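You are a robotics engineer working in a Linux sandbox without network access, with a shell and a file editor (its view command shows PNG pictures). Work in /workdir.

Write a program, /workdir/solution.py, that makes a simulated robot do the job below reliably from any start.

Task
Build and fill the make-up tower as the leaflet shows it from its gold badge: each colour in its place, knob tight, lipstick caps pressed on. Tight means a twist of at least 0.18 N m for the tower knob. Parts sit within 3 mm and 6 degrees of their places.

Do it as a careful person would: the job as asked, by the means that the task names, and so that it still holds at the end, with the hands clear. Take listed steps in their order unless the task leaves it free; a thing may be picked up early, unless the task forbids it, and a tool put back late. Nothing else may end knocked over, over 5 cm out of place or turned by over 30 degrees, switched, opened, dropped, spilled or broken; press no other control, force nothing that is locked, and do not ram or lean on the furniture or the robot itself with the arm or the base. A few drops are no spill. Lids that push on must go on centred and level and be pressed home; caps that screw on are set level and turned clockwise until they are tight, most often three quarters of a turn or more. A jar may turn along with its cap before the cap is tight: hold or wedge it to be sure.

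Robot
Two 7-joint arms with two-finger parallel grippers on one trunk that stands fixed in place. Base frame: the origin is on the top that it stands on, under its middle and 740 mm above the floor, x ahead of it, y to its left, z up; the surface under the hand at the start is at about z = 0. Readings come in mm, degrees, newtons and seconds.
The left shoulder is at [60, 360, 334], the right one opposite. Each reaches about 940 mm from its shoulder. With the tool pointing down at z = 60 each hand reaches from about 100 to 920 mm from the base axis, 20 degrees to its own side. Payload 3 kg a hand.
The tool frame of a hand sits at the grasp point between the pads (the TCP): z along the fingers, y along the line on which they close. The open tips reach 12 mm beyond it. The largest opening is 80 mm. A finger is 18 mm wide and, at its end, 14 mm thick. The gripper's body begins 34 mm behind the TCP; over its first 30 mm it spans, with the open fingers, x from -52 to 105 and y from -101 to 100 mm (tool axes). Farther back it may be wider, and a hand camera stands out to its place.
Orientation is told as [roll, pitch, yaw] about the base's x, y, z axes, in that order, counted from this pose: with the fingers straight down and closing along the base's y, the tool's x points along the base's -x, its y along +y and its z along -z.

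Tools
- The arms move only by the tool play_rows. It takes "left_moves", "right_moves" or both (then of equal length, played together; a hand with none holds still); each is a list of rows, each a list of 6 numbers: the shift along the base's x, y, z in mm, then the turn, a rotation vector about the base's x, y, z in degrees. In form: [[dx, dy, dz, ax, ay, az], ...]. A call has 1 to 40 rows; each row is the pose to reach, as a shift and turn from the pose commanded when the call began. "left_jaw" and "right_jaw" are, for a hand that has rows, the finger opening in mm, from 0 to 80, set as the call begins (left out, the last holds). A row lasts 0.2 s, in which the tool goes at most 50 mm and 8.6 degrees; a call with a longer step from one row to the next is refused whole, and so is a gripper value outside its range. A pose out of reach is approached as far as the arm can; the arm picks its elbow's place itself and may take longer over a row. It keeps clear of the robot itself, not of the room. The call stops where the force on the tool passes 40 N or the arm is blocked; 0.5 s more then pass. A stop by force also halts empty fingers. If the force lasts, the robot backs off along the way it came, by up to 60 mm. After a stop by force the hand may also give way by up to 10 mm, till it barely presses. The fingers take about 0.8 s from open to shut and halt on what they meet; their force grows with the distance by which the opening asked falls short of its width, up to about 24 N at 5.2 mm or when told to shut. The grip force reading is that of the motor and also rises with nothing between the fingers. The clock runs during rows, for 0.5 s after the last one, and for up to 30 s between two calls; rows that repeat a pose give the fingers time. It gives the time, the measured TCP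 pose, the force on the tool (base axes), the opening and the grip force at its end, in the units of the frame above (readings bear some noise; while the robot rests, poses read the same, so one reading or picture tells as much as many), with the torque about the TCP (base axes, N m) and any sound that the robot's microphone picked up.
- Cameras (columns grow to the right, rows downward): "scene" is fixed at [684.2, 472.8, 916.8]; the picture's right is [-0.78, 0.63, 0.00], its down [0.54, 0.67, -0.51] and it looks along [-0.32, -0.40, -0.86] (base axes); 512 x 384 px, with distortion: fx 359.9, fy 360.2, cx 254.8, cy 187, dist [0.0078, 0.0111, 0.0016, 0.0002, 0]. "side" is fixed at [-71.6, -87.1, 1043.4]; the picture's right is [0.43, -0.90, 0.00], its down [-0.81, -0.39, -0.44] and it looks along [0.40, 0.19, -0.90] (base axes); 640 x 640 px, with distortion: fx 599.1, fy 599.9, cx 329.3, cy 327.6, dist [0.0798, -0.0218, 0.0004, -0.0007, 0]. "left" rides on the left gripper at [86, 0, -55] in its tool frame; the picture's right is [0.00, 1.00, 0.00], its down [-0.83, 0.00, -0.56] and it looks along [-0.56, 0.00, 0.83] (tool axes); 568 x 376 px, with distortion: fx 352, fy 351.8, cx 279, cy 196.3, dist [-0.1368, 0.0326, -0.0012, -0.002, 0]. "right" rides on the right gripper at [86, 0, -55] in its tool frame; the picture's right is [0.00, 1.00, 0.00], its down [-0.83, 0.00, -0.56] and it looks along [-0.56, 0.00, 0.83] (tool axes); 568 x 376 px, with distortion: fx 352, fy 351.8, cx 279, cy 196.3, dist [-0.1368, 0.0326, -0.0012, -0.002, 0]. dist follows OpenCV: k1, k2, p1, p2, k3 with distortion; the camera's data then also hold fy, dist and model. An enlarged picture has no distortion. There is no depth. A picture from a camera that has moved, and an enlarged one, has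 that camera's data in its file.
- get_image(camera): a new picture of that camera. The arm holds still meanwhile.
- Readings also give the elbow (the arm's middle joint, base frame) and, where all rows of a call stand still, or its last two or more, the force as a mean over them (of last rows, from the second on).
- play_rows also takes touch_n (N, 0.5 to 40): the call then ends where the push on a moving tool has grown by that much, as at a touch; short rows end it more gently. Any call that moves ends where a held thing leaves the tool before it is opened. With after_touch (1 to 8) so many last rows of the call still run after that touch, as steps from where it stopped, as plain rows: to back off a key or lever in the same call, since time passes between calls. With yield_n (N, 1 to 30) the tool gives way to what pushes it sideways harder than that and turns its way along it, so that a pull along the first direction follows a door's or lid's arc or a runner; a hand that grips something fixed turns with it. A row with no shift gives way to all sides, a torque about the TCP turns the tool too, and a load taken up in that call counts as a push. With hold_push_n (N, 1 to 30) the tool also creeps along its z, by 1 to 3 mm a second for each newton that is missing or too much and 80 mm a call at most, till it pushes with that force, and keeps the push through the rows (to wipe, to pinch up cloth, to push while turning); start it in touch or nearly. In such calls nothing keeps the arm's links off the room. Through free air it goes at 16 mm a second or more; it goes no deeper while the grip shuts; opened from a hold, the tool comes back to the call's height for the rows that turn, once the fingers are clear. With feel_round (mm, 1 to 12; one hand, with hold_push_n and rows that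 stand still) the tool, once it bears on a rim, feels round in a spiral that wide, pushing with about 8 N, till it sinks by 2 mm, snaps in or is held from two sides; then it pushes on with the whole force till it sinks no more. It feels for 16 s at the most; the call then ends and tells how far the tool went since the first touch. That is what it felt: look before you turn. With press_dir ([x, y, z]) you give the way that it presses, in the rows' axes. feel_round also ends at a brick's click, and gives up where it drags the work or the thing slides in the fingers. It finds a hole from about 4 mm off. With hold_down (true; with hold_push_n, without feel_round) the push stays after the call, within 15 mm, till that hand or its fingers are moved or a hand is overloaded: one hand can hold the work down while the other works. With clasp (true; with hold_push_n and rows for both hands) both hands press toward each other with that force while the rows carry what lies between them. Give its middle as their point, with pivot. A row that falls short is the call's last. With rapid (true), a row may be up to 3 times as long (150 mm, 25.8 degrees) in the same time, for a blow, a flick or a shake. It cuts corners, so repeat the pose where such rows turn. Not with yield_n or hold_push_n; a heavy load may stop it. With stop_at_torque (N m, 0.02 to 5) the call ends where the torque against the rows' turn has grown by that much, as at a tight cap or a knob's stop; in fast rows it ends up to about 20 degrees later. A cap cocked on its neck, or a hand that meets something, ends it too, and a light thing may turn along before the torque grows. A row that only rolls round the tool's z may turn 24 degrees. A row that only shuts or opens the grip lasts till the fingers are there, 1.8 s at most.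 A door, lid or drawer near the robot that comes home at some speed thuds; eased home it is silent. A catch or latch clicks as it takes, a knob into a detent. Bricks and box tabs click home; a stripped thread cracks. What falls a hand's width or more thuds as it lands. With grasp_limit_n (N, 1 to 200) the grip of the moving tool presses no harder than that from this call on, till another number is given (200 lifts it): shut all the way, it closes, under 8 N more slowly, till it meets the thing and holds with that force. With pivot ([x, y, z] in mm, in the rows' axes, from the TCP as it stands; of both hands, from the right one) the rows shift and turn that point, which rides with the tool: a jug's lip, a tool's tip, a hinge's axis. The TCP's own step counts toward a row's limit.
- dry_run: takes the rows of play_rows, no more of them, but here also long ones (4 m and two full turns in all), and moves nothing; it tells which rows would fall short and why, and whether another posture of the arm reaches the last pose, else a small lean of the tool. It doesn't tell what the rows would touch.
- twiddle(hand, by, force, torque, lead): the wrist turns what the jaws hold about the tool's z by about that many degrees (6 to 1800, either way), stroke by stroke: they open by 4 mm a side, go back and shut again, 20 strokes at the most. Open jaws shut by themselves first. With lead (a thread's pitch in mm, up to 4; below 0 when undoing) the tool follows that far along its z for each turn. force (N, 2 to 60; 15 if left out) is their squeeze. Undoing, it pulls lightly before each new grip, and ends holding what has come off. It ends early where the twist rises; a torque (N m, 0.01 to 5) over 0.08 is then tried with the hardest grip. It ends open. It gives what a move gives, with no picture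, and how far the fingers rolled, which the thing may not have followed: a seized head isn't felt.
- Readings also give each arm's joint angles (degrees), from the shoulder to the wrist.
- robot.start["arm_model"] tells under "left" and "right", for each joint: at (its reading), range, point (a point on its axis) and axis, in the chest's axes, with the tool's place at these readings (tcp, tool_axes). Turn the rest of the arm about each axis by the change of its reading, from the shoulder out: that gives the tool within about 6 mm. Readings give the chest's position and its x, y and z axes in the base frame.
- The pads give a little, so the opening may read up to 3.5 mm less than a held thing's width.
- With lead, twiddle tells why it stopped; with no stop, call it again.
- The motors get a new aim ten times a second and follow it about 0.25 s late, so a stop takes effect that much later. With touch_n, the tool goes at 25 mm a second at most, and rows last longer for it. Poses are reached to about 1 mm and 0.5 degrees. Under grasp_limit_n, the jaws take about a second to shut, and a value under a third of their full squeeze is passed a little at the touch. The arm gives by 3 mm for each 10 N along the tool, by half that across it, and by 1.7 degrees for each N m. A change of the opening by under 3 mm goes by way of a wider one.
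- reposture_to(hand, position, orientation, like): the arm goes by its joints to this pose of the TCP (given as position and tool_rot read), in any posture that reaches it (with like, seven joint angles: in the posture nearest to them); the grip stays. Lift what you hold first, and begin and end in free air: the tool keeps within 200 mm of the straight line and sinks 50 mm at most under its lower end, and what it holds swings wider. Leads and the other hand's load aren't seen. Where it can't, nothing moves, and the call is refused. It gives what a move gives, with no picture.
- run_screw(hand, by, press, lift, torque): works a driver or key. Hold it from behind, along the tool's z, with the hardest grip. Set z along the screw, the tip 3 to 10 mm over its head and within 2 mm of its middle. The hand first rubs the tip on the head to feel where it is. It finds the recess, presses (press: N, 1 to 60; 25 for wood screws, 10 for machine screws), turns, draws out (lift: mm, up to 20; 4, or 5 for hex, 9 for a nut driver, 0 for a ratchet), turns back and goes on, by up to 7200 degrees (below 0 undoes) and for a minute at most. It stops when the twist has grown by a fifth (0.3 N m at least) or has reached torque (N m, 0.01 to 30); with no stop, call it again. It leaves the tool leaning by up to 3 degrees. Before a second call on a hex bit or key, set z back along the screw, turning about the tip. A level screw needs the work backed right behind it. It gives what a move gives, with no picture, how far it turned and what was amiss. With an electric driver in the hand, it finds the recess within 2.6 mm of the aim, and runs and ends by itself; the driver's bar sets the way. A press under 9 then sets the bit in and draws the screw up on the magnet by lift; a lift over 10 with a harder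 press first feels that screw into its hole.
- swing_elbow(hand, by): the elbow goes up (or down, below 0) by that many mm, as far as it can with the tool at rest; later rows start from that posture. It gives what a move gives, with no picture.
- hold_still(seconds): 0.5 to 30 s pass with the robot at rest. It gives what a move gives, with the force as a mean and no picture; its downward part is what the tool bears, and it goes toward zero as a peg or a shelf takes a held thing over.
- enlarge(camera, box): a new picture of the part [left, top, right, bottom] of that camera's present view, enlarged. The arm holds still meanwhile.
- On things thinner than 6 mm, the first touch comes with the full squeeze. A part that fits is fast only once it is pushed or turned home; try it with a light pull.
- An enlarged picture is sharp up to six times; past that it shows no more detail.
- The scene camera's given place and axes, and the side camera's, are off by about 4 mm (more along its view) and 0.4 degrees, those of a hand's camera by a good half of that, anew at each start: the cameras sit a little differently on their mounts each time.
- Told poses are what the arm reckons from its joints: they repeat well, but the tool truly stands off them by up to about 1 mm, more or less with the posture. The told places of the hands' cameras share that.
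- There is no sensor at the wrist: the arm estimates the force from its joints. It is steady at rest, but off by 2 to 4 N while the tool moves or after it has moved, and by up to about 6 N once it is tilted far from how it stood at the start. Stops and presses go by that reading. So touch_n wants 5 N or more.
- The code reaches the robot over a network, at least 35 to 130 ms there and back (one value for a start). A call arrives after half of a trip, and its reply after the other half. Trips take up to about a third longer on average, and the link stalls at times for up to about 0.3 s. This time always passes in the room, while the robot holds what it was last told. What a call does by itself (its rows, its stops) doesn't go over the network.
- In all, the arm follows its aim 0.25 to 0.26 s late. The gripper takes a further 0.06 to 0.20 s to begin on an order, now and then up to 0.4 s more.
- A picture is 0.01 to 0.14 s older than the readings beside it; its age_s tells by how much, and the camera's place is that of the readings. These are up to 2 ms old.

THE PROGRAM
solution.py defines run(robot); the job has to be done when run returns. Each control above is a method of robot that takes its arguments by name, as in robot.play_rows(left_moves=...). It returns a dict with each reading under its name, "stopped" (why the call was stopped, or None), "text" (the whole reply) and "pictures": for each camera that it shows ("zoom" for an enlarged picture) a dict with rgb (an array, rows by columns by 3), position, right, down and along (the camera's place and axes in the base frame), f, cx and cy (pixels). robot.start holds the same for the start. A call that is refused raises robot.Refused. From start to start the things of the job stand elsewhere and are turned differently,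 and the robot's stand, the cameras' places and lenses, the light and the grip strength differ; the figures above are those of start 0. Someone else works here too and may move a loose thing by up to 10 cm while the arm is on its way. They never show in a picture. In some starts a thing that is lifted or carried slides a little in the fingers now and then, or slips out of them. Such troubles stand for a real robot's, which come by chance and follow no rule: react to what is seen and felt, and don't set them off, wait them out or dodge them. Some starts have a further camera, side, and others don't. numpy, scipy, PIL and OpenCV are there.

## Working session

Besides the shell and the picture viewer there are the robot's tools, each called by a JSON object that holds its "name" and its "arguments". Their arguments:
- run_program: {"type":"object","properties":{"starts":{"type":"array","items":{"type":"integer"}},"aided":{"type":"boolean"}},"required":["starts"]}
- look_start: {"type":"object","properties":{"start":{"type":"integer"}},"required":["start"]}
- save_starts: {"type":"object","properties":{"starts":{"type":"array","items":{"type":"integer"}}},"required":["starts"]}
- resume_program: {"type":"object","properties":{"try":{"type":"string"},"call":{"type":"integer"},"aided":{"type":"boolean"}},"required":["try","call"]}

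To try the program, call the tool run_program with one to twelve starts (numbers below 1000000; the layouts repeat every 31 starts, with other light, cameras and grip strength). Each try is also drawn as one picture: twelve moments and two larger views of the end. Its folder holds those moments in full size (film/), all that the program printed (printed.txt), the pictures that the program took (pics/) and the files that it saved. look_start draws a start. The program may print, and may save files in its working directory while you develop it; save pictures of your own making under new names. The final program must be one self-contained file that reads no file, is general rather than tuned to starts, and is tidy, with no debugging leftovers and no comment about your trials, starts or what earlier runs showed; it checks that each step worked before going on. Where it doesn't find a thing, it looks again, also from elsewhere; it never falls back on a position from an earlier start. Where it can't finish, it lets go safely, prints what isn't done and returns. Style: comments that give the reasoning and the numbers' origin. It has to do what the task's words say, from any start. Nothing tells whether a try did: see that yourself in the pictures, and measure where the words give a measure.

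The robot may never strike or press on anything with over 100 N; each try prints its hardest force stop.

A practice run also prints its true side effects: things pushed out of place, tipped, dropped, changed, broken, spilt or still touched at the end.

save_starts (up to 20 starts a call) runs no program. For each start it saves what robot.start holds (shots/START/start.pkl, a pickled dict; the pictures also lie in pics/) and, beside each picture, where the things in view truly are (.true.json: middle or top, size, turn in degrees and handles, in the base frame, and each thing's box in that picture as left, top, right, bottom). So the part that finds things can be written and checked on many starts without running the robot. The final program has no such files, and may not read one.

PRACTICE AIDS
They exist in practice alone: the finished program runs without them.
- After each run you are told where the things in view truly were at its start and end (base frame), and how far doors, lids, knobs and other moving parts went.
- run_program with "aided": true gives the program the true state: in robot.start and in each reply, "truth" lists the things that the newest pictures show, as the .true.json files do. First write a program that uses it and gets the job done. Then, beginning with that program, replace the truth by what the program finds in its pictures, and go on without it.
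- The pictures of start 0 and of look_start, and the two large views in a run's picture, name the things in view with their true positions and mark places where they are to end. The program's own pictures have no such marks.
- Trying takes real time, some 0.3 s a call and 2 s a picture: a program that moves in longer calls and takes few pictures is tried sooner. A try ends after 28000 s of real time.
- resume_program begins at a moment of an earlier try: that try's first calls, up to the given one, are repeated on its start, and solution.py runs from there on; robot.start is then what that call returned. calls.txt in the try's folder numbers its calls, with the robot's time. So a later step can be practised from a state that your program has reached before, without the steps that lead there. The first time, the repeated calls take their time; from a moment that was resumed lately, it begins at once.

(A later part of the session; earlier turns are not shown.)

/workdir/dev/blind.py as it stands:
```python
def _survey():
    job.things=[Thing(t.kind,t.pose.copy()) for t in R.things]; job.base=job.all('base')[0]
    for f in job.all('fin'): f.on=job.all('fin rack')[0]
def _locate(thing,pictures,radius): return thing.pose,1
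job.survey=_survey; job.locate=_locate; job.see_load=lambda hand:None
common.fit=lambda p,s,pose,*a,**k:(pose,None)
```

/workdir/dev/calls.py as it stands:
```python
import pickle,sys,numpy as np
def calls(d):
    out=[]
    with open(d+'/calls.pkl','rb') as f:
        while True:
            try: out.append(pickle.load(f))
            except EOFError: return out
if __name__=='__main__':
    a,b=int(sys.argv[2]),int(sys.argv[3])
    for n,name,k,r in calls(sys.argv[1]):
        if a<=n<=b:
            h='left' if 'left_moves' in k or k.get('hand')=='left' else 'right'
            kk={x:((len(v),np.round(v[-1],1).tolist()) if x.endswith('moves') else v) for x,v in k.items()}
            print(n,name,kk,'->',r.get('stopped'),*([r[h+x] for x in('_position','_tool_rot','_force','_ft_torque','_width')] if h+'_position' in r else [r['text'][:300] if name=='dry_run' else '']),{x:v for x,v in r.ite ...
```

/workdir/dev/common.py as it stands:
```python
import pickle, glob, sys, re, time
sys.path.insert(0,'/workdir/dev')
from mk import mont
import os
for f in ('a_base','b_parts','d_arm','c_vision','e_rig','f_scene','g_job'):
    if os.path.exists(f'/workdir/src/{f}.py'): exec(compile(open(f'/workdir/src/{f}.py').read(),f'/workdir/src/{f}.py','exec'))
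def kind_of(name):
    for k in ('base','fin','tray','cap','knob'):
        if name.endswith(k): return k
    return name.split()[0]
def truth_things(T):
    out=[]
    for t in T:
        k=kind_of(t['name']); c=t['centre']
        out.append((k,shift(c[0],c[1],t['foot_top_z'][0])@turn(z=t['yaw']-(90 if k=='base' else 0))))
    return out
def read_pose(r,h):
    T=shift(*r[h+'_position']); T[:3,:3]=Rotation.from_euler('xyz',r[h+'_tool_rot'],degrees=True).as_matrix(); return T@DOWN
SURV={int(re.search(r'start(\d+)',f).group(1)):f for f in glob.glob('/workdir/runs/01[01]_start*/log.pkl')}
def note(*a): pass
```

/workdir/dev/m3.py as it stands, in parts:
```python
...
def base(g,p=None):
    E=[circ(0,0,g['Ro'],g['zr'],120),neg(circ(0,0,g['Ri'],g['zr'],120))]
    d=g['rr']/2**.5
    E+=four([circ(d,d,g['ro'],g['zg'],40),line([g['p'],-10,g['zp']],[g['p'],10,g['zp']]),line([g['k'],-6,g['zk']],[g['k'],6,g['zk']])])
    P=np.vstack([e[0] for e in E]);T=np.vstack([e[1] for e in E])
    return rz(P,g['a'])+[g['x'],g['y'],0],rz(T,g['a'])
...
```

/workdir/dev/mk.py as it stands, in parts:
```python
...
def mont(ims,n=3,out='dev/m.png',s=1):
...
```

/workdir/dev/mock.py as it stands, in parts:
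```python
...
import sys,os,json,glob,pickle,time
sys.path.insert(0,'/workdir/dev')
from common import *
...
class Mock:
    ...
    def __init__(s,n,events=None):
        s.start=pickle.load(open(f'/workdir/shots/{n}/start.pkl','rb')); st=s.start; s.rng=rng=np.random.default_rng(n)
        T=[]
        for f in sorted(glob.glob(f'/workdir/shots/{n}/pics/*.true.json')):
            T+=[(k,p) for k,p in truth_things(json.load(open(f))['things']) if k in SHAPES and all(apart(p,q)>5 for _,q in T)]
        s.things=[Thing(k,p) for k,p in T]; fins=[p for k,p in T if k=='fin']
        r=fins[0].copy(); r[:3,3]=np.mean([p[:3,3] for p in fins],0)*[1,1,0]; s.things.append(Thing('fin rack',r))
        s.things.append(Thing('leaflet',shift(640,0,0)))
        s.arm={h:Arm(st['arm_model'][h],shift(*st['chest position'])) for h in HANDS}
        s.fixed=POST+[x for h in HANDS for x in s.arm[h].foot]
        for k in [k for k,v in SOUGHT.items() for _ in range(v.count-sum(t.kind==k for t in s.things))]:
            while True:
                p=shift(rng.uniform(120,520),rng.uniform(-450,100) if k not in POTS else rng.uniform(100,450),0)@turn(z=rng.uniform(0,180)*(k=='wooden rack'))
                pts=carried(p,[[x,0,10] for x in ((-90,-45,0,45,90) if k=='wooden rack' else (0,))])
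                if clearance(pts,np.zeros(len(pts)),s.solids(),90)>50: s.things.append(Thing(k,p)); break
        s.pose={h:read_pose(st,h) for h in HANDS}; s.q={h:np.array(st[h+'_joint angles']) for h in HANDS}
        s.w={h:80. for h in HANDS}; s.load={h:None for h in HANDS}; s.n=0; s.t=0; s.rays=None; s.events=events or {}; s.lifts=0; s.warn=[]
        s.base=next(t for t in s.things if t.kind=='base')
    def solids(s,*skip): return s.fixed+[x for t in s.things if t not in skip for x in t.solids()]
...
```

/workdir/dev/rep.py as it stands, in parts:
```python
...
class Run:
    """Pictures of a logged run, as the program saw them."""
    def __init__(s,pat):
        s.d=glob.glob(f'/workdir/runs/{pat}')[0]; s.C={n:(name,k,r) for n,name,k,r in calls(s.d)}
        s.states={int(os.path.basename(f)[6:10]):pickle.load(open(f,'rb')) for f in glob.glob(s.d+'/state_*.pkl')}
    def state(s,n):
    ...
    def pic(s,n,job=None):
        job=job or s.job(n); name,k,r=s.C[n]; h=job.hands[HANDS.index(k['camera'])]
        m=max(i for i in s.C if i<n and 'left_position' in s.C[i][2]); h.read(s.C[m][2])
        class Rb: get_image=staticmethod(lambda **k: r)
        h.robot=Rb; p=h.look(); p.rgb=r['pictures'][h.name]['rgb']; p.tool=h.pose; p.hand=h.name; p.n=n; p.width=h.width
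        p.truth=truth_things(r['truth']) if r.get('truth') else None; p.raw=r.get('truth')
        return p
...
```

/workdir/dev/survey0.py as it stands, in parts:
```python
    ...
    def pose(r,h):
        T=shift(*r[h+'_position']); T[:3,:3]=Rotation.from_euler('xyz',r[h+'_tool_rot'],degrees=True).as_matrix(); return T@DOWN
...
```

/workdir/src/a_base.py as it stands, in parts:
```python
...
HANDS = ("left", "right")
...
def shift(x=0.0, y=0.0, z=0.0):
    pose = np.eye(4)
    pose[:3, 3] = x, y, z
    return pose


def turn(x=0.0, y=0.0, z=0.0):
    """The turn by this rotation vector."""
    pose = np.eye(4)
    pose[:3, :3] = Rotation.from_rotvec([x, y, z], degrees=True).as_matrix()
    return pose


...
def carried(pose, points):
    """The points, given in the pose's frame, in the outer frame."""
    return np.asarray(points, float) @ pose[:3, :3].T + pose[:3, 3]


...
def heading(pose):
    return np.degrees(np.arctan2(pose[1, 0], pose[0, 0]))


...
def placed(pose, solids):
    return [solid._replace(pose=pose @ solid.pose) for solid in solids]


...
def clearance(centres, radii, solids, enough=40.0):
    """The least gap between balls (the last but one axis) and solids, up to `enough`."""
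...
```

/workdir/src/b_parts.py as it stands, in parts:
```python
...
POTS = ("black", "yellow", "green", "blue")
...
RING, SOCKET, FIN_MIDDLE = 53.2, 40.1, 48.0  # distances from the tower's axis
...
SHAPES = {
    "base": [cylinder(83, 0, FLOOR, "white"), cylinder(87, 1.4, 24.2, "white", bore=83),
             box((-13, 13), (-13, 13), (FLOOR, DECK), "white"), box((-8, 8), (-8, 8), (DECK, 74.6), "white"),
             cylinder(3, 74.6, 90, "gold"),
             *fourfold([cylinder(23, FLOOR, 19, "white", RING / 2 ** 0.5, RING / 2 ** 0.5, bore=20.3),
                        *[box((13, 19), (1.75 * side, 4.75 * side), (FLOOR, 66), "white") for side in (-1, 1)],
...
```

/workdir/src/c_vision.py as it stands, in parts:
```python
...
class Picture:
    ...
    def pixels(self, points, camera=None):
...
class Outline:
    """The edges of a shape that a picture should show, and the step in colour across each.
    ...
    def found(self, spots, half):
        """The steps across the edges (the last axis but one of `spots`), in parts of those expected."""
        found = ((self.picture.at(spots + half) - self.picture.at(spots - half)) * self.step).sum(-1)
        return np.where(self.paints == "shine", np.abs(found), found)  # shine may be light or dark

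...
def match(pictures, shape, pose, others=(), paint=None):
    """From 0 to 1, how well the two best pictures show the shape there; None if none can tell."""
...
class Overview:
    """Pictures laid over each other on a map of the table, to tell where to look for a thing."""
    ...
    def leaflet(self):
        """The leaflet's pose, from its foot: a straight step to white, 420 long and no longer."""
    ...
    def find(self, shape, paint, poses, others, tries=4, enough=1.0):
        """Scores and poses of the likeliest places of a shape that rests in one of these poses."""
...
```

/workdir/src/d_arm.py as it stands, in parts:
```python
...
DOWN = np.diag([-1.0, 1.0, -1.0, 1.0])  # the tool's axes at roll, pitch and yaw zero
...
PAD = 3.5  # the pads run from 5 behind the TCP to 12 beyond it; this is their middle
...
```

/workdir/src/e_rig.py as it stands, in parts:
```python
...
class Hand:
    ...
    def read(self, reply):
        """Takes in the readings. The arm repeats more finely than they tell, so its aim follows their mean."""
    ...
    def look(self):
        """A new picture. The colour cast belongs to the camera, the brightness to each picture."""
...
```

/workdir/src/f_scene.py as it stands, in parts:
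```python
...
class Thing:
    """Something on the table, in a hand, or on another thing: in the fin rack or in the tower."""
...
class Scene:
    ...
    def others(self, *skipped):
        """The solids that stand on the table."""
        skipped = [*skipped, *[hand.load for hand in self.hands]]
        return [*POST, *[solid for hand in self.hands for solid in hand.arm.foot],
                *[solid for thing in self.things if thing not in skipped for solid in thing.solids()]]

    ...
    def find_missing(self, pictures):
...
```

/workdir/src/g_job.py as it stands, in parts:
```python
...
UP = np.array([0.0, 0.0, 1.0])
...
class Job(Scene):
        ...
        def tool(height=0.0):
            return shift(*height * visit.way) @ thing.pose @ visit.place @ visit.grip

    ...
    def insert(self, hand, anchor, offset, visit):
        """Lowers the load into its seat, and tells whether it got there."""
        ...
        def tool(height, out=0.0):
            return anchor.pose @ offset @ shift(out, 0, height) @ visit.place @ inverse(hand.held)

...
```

```bash
cd /workdir; cat > dev/mklay.py <<'E'
import sys; sys.path.insert(0,'/workdir/dev')
from rep import *
f='/workdir/dev/layouts.pkl'; L=pickle.load(open(f,'rb')) if os.path.exists(f) else {}
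for d in sorted(glob.glob('/workdir/runs/0[2-9]*_start*')):
    n=int(d.split('start')[1])%31; S=sorted(glob.glob(d+'/state_*.pkl'))
    if S and n not in L:
        s=pickle.load(open(S[0],'rb'))
        if s['n']<60 and len(s['things'])>=22: L[n]=[(t['kind'],t['pose']) for t in s['things']]
for n,f2 in SURV.items():
    if n in L: continue
    class Rb: start=pickle.load(open(f'/workdir/shots/{n}/start.pkl','rb'))
    job=Job(Rb); P=[]
    for e in pickle.load(open(f2,'rb')):
        h=job.hands[HANDS.index(e['hand'])]; h.pose=read_pose(e['read'],h.name)
        class R2: get_image=staticmethod(lambda **k: dict(pictures={h.name:e['pic']}))
        h.robot=R2; P.append(h.look())
    O=Overview(P); lf=O.leaflet()
    if lf is None: print(n,'no leaflet'); lf=shift(640,0,0)
    job.things=[Thing('leaflet',lf)]
    b=O.find(SHAPES["base"][:2],"white",[np.eye(4)],job.others(),3); job.base=Thing('base',b[0][1]); job.things.append(job.base); job.find_missing(P)
    T=[x for g in glob.glob(f'/workdir/shots/{n}/pics/*.true.json') for x in truth_things(__import__('json').load(open(g))['things'])]
    job.base.pose=next(p for k,p in T if k=='base'); L[n]=[(t.kind,t.pose) for t in job.things]; print(n,len(L[n]),flush=True)
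pickle.dump(L,open(f,'wb')); print(sorted(L))
E
OMP_NUM_THREADS=1 timeout 560 python3 dev/mklay.py
python3 - <<'E'
s=open('/workdir/dev/mock.py').read()
s=s.replace("        s.arm={h:Arm","        L=pickle.load(open('/workdir/dev/layouts.pkl','rb'))\n        if n in L: s.things=[Thing(k,p) for k,p in L[n]]\n        s.arm={h:Arm")
open('/workdir/dev/mock.py','w').write(s)
E
```

```text
Traceback (most recent call last):
  File "/workdir/dev/mklay.py", line 14, in <module>
    h=job.hands[HANDS.index(e['hand'])]; h.pose=read_pose(e['read'],h.name)
                                                ~~~~~~~~~^^^^^^^^^^^^^^^^^^
  File "/workdir/dev/common.py", line 18, in read_pose
    T=shift(*r[h+'_position']); T[:3,:3]=Rotation.from_euler('xyz',r[h+'_tool_rot'],degrees=True).as_matrix(); return T@DOWN
             ~^^^^^^^^^^^^^^^
KeyError: 'left_position'
```

```bash
cd /workdir; sed -i "s/h.pose=read_pose(e\['read'\],h.name)/h.pose=camera_pose(e['pic'])@inverse(CAMERA)/" dev/mklay.py; OMP_NUM_THREADS=1 timeout 570 python3 dev/mklay.py
```

```text
15 22
25 22
19 21
7 22
14 22
3 22
17 22
2 22
23 22
12 22
9 22
22 22
[1, 2, 3, 4, 5, 7, 8, 9, 12, 14, 15, 17, 19, 22, 23, 25]
```

```bash
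cd /workdir; cat > dev/t19.py <<'E'
import sys; sys.path.insert(0,'/workdir/dev')
from mock import *
import mock; mock.BLIND=True
ims=[]
for n in (3,7,12,17,23,5):
    R=Mock(n); S=R.solids(R.base)
    g=np.stack(np.meshgrid(np.arange(-120,700,4.),np.arange(-600,600,4.),indexing='ij'),-1)
    pts=np.dstack([g,np.full(g.shape[:2],10)])[:,:,None]
    c=clearance(pts,np.zeros(1),S,150)
    im=np.dstack([(c>0)*120+(c>95)*60+(c>110)*70]*3).astype(np.uint8).copy()
    x,y=(R.base.pose[:2,3]-[-120,-600])/4; cv2.circle(im,(int(y),int(x)),22,(255,0,0),1)
    cv2.rectangle(im,((600-120)//4,(300+120)//4),((600+120)//4,(480+120)//4),(0,255,0),1); cv2.putText(im,str(n),(3,15),0,.5,(255,255,0),1)
    ims.append(cv2.resize(im,None,fx=1.5,fy=1.5))
mont(ims,3)
E
OMP_NUM_THREADS=1 python3 dev/t19.py
```

```text
(no output)
```

View /workdir/dev/m.png

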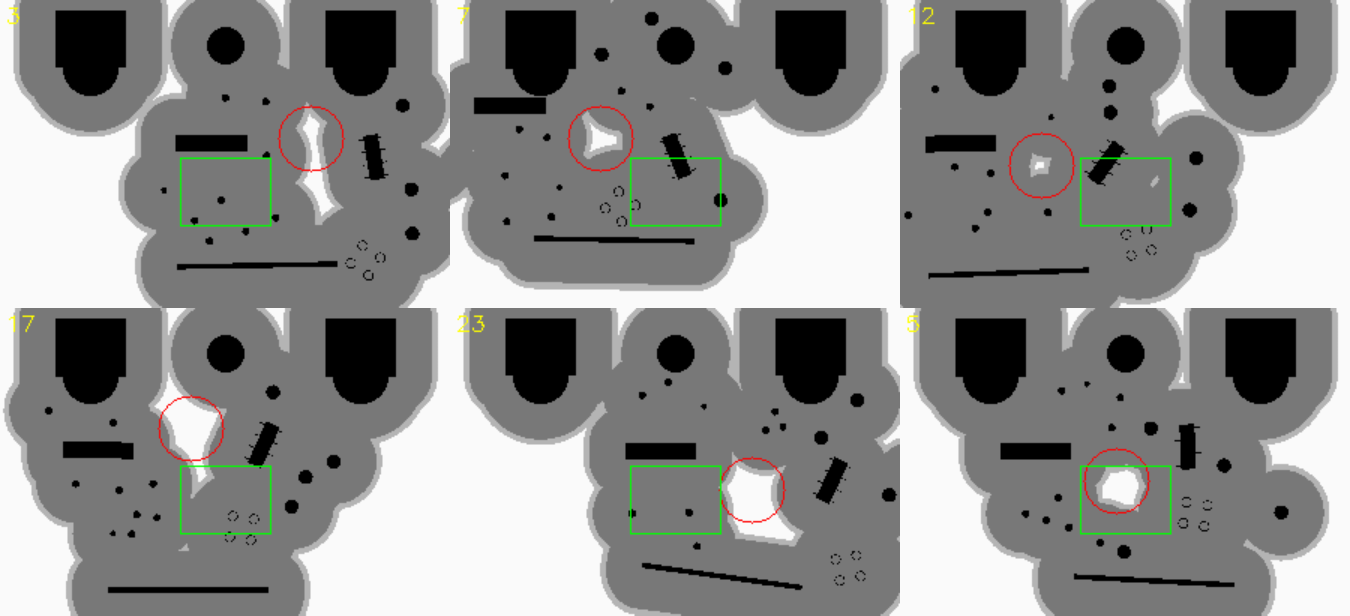

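```bash
cd /workdir; cat > dev/t20.py <<'E'
import sys; sys.path.insert(0,'/workdir/dev')
from rep import *
# slide estimate offline: the believed pose is put too high by a known amount
def est(p,shape,pose,others,mode):
    o=Outline(p,shape,pose,others)
    if o.count<6: return np.nan
    drops=np.arange(-2,14,.5); px=p.pixels(carried(pose,o.points)-drops[:,None,None]*UP)
    moves=np.abs(((px[-1]-px[0])*o.normals).sum(1))
    f=np.clip(o.found(px,o.normals*np.maximum(.5*o.scale,1.3)[:,None])/.5,-1,1)
    hue=np.linalg.norm(o.step-o.step.mean(1,keepdims=True),axis=1)/np.linalg.norm(o.step,axis=1)>.5
    if mode=='abs': f=np.abs(f)
    if mode=='pos': f=f.clip(0)
    if mode=='mix': f=np.where(hue,f,np.abs(f)*.5)
    return drops[(f@(o.weights*moves)).argmax()]
import collections; E=collections.defaultdict(list)
for run in sys.argv[1:]:
    R=Run(run)
    for l in open(R.d+'/notes.txt'):
        m=re.match(r'(\d+) (in hand|SLID|slid)',l)
        if not m or R.C[int(m[1])][0]!='get_image': continue
        n=int(m[1]); job=R.job(n); p=R.pic(n,job); c=carried(p.tool,[0,0,PAD])
        T=[(k,q,t) for (k,q),t in zip(p.truth,p.raw) if np.linalg.norm(np.array(t['centre'])-c)<(48 if k=='tray' else 22) and q[2,3]>35]
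        if not T or T[0][2]['tilt']>1: continue
        k,q,t=T[0]; others=[s for kk,qq in p.truth if kk in SHAPES and qq is not q for s in placed(qq,SHAPES[kk])]
        if k in POTS or k=='fin': q[:2,3]=c[:2]
        if k in('fin','tray'): q=shift(*q[:3,3])@turn(z=heading(p.tool@DOWN)+90*(k=='tray'))
        if k=='tray': q[:2,3]=min((carried(p.tool,[0,s*SOCKET,PAD])[:2] for s in(-1,1)),key=lambda x:np.linalg.norm(x-q[:2,3]))
        for mode in('signed','abs','pos','mix'):
            E[k if k not in POTS[1:] else 'pot',mode]+=[est(p,SHAPES[k],shift(z=d)@q,others,mode)-d for d in(0,7)]
for k,v in sorted(E.items()): v=np.array(v); print(k,len(v),'good %d'%(np.abs(v)<1.6).sum(),np.round(np.nanmedian(v),1),v[~(np.abs(v)<1.6)][:14])
E
OMP_NUM_THREADS=1 timeout 560 python3 dev/t20.py 020_start1 020_start4 020_start5 020_start8
```

```text
('black', 'abs') 6 good 0 2.0 [2.  2.  2.  2.  2.5 2.5]
('black', 'mix') 6 good 0 2.0 [2.  2.  2.  2.  2.5 2.5]
('black', 'pos') 6 good 4 0.5 [2.5 2.5]
('black', 'signed') 6 good 1 -1.8 [-3.5 -2.  -3.   2.5  2.5]
('fin', 'abs') 64 good 60 -0.5 [ 4.  -3.5 -2.  -2. ]
('fin', 'mix') 64 good 46 -0.5 [-2.  -2.5 -2.  -2.5  4.   4.  -2.  -2.  -2.  -2.   2.   2.  12.5  2. ]
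('fin', 'pos') 64 good 54 -0.5 [-2.  -2.  -2.  -2.5  4.   4.   2.  -2.5 -2.  -3. ]
('fin', 'signed') 64 good 46 -0.5 [-2.  -2.5 -2.  -2.5  4.   4.  -2.  -2.  -2.  -2.   2.   2.  12.5  2. ]
('pot', 'abs') 28 good 23 0.0 [10.5 11.   2.5  2.5 10. ]
('pot', 'mix') 28 good 24 0.0 [10.5  8.  10.5 10. ]
('pot', 'pos') 28 good 26 0.0 [ 8.  10.5]
('pot', 'signed') 28 good 24 0.0 [ 8.  10.5 -2.  -9. ]
('tray', 'abs') 8 good 8 -0.8 []
('tray', 'mix') 8 good 8 -0.8 []
('tray', 'pos') 8 good 8 -0.5 []
('tray', 'signed') 8 good 8 -0.5 []
```

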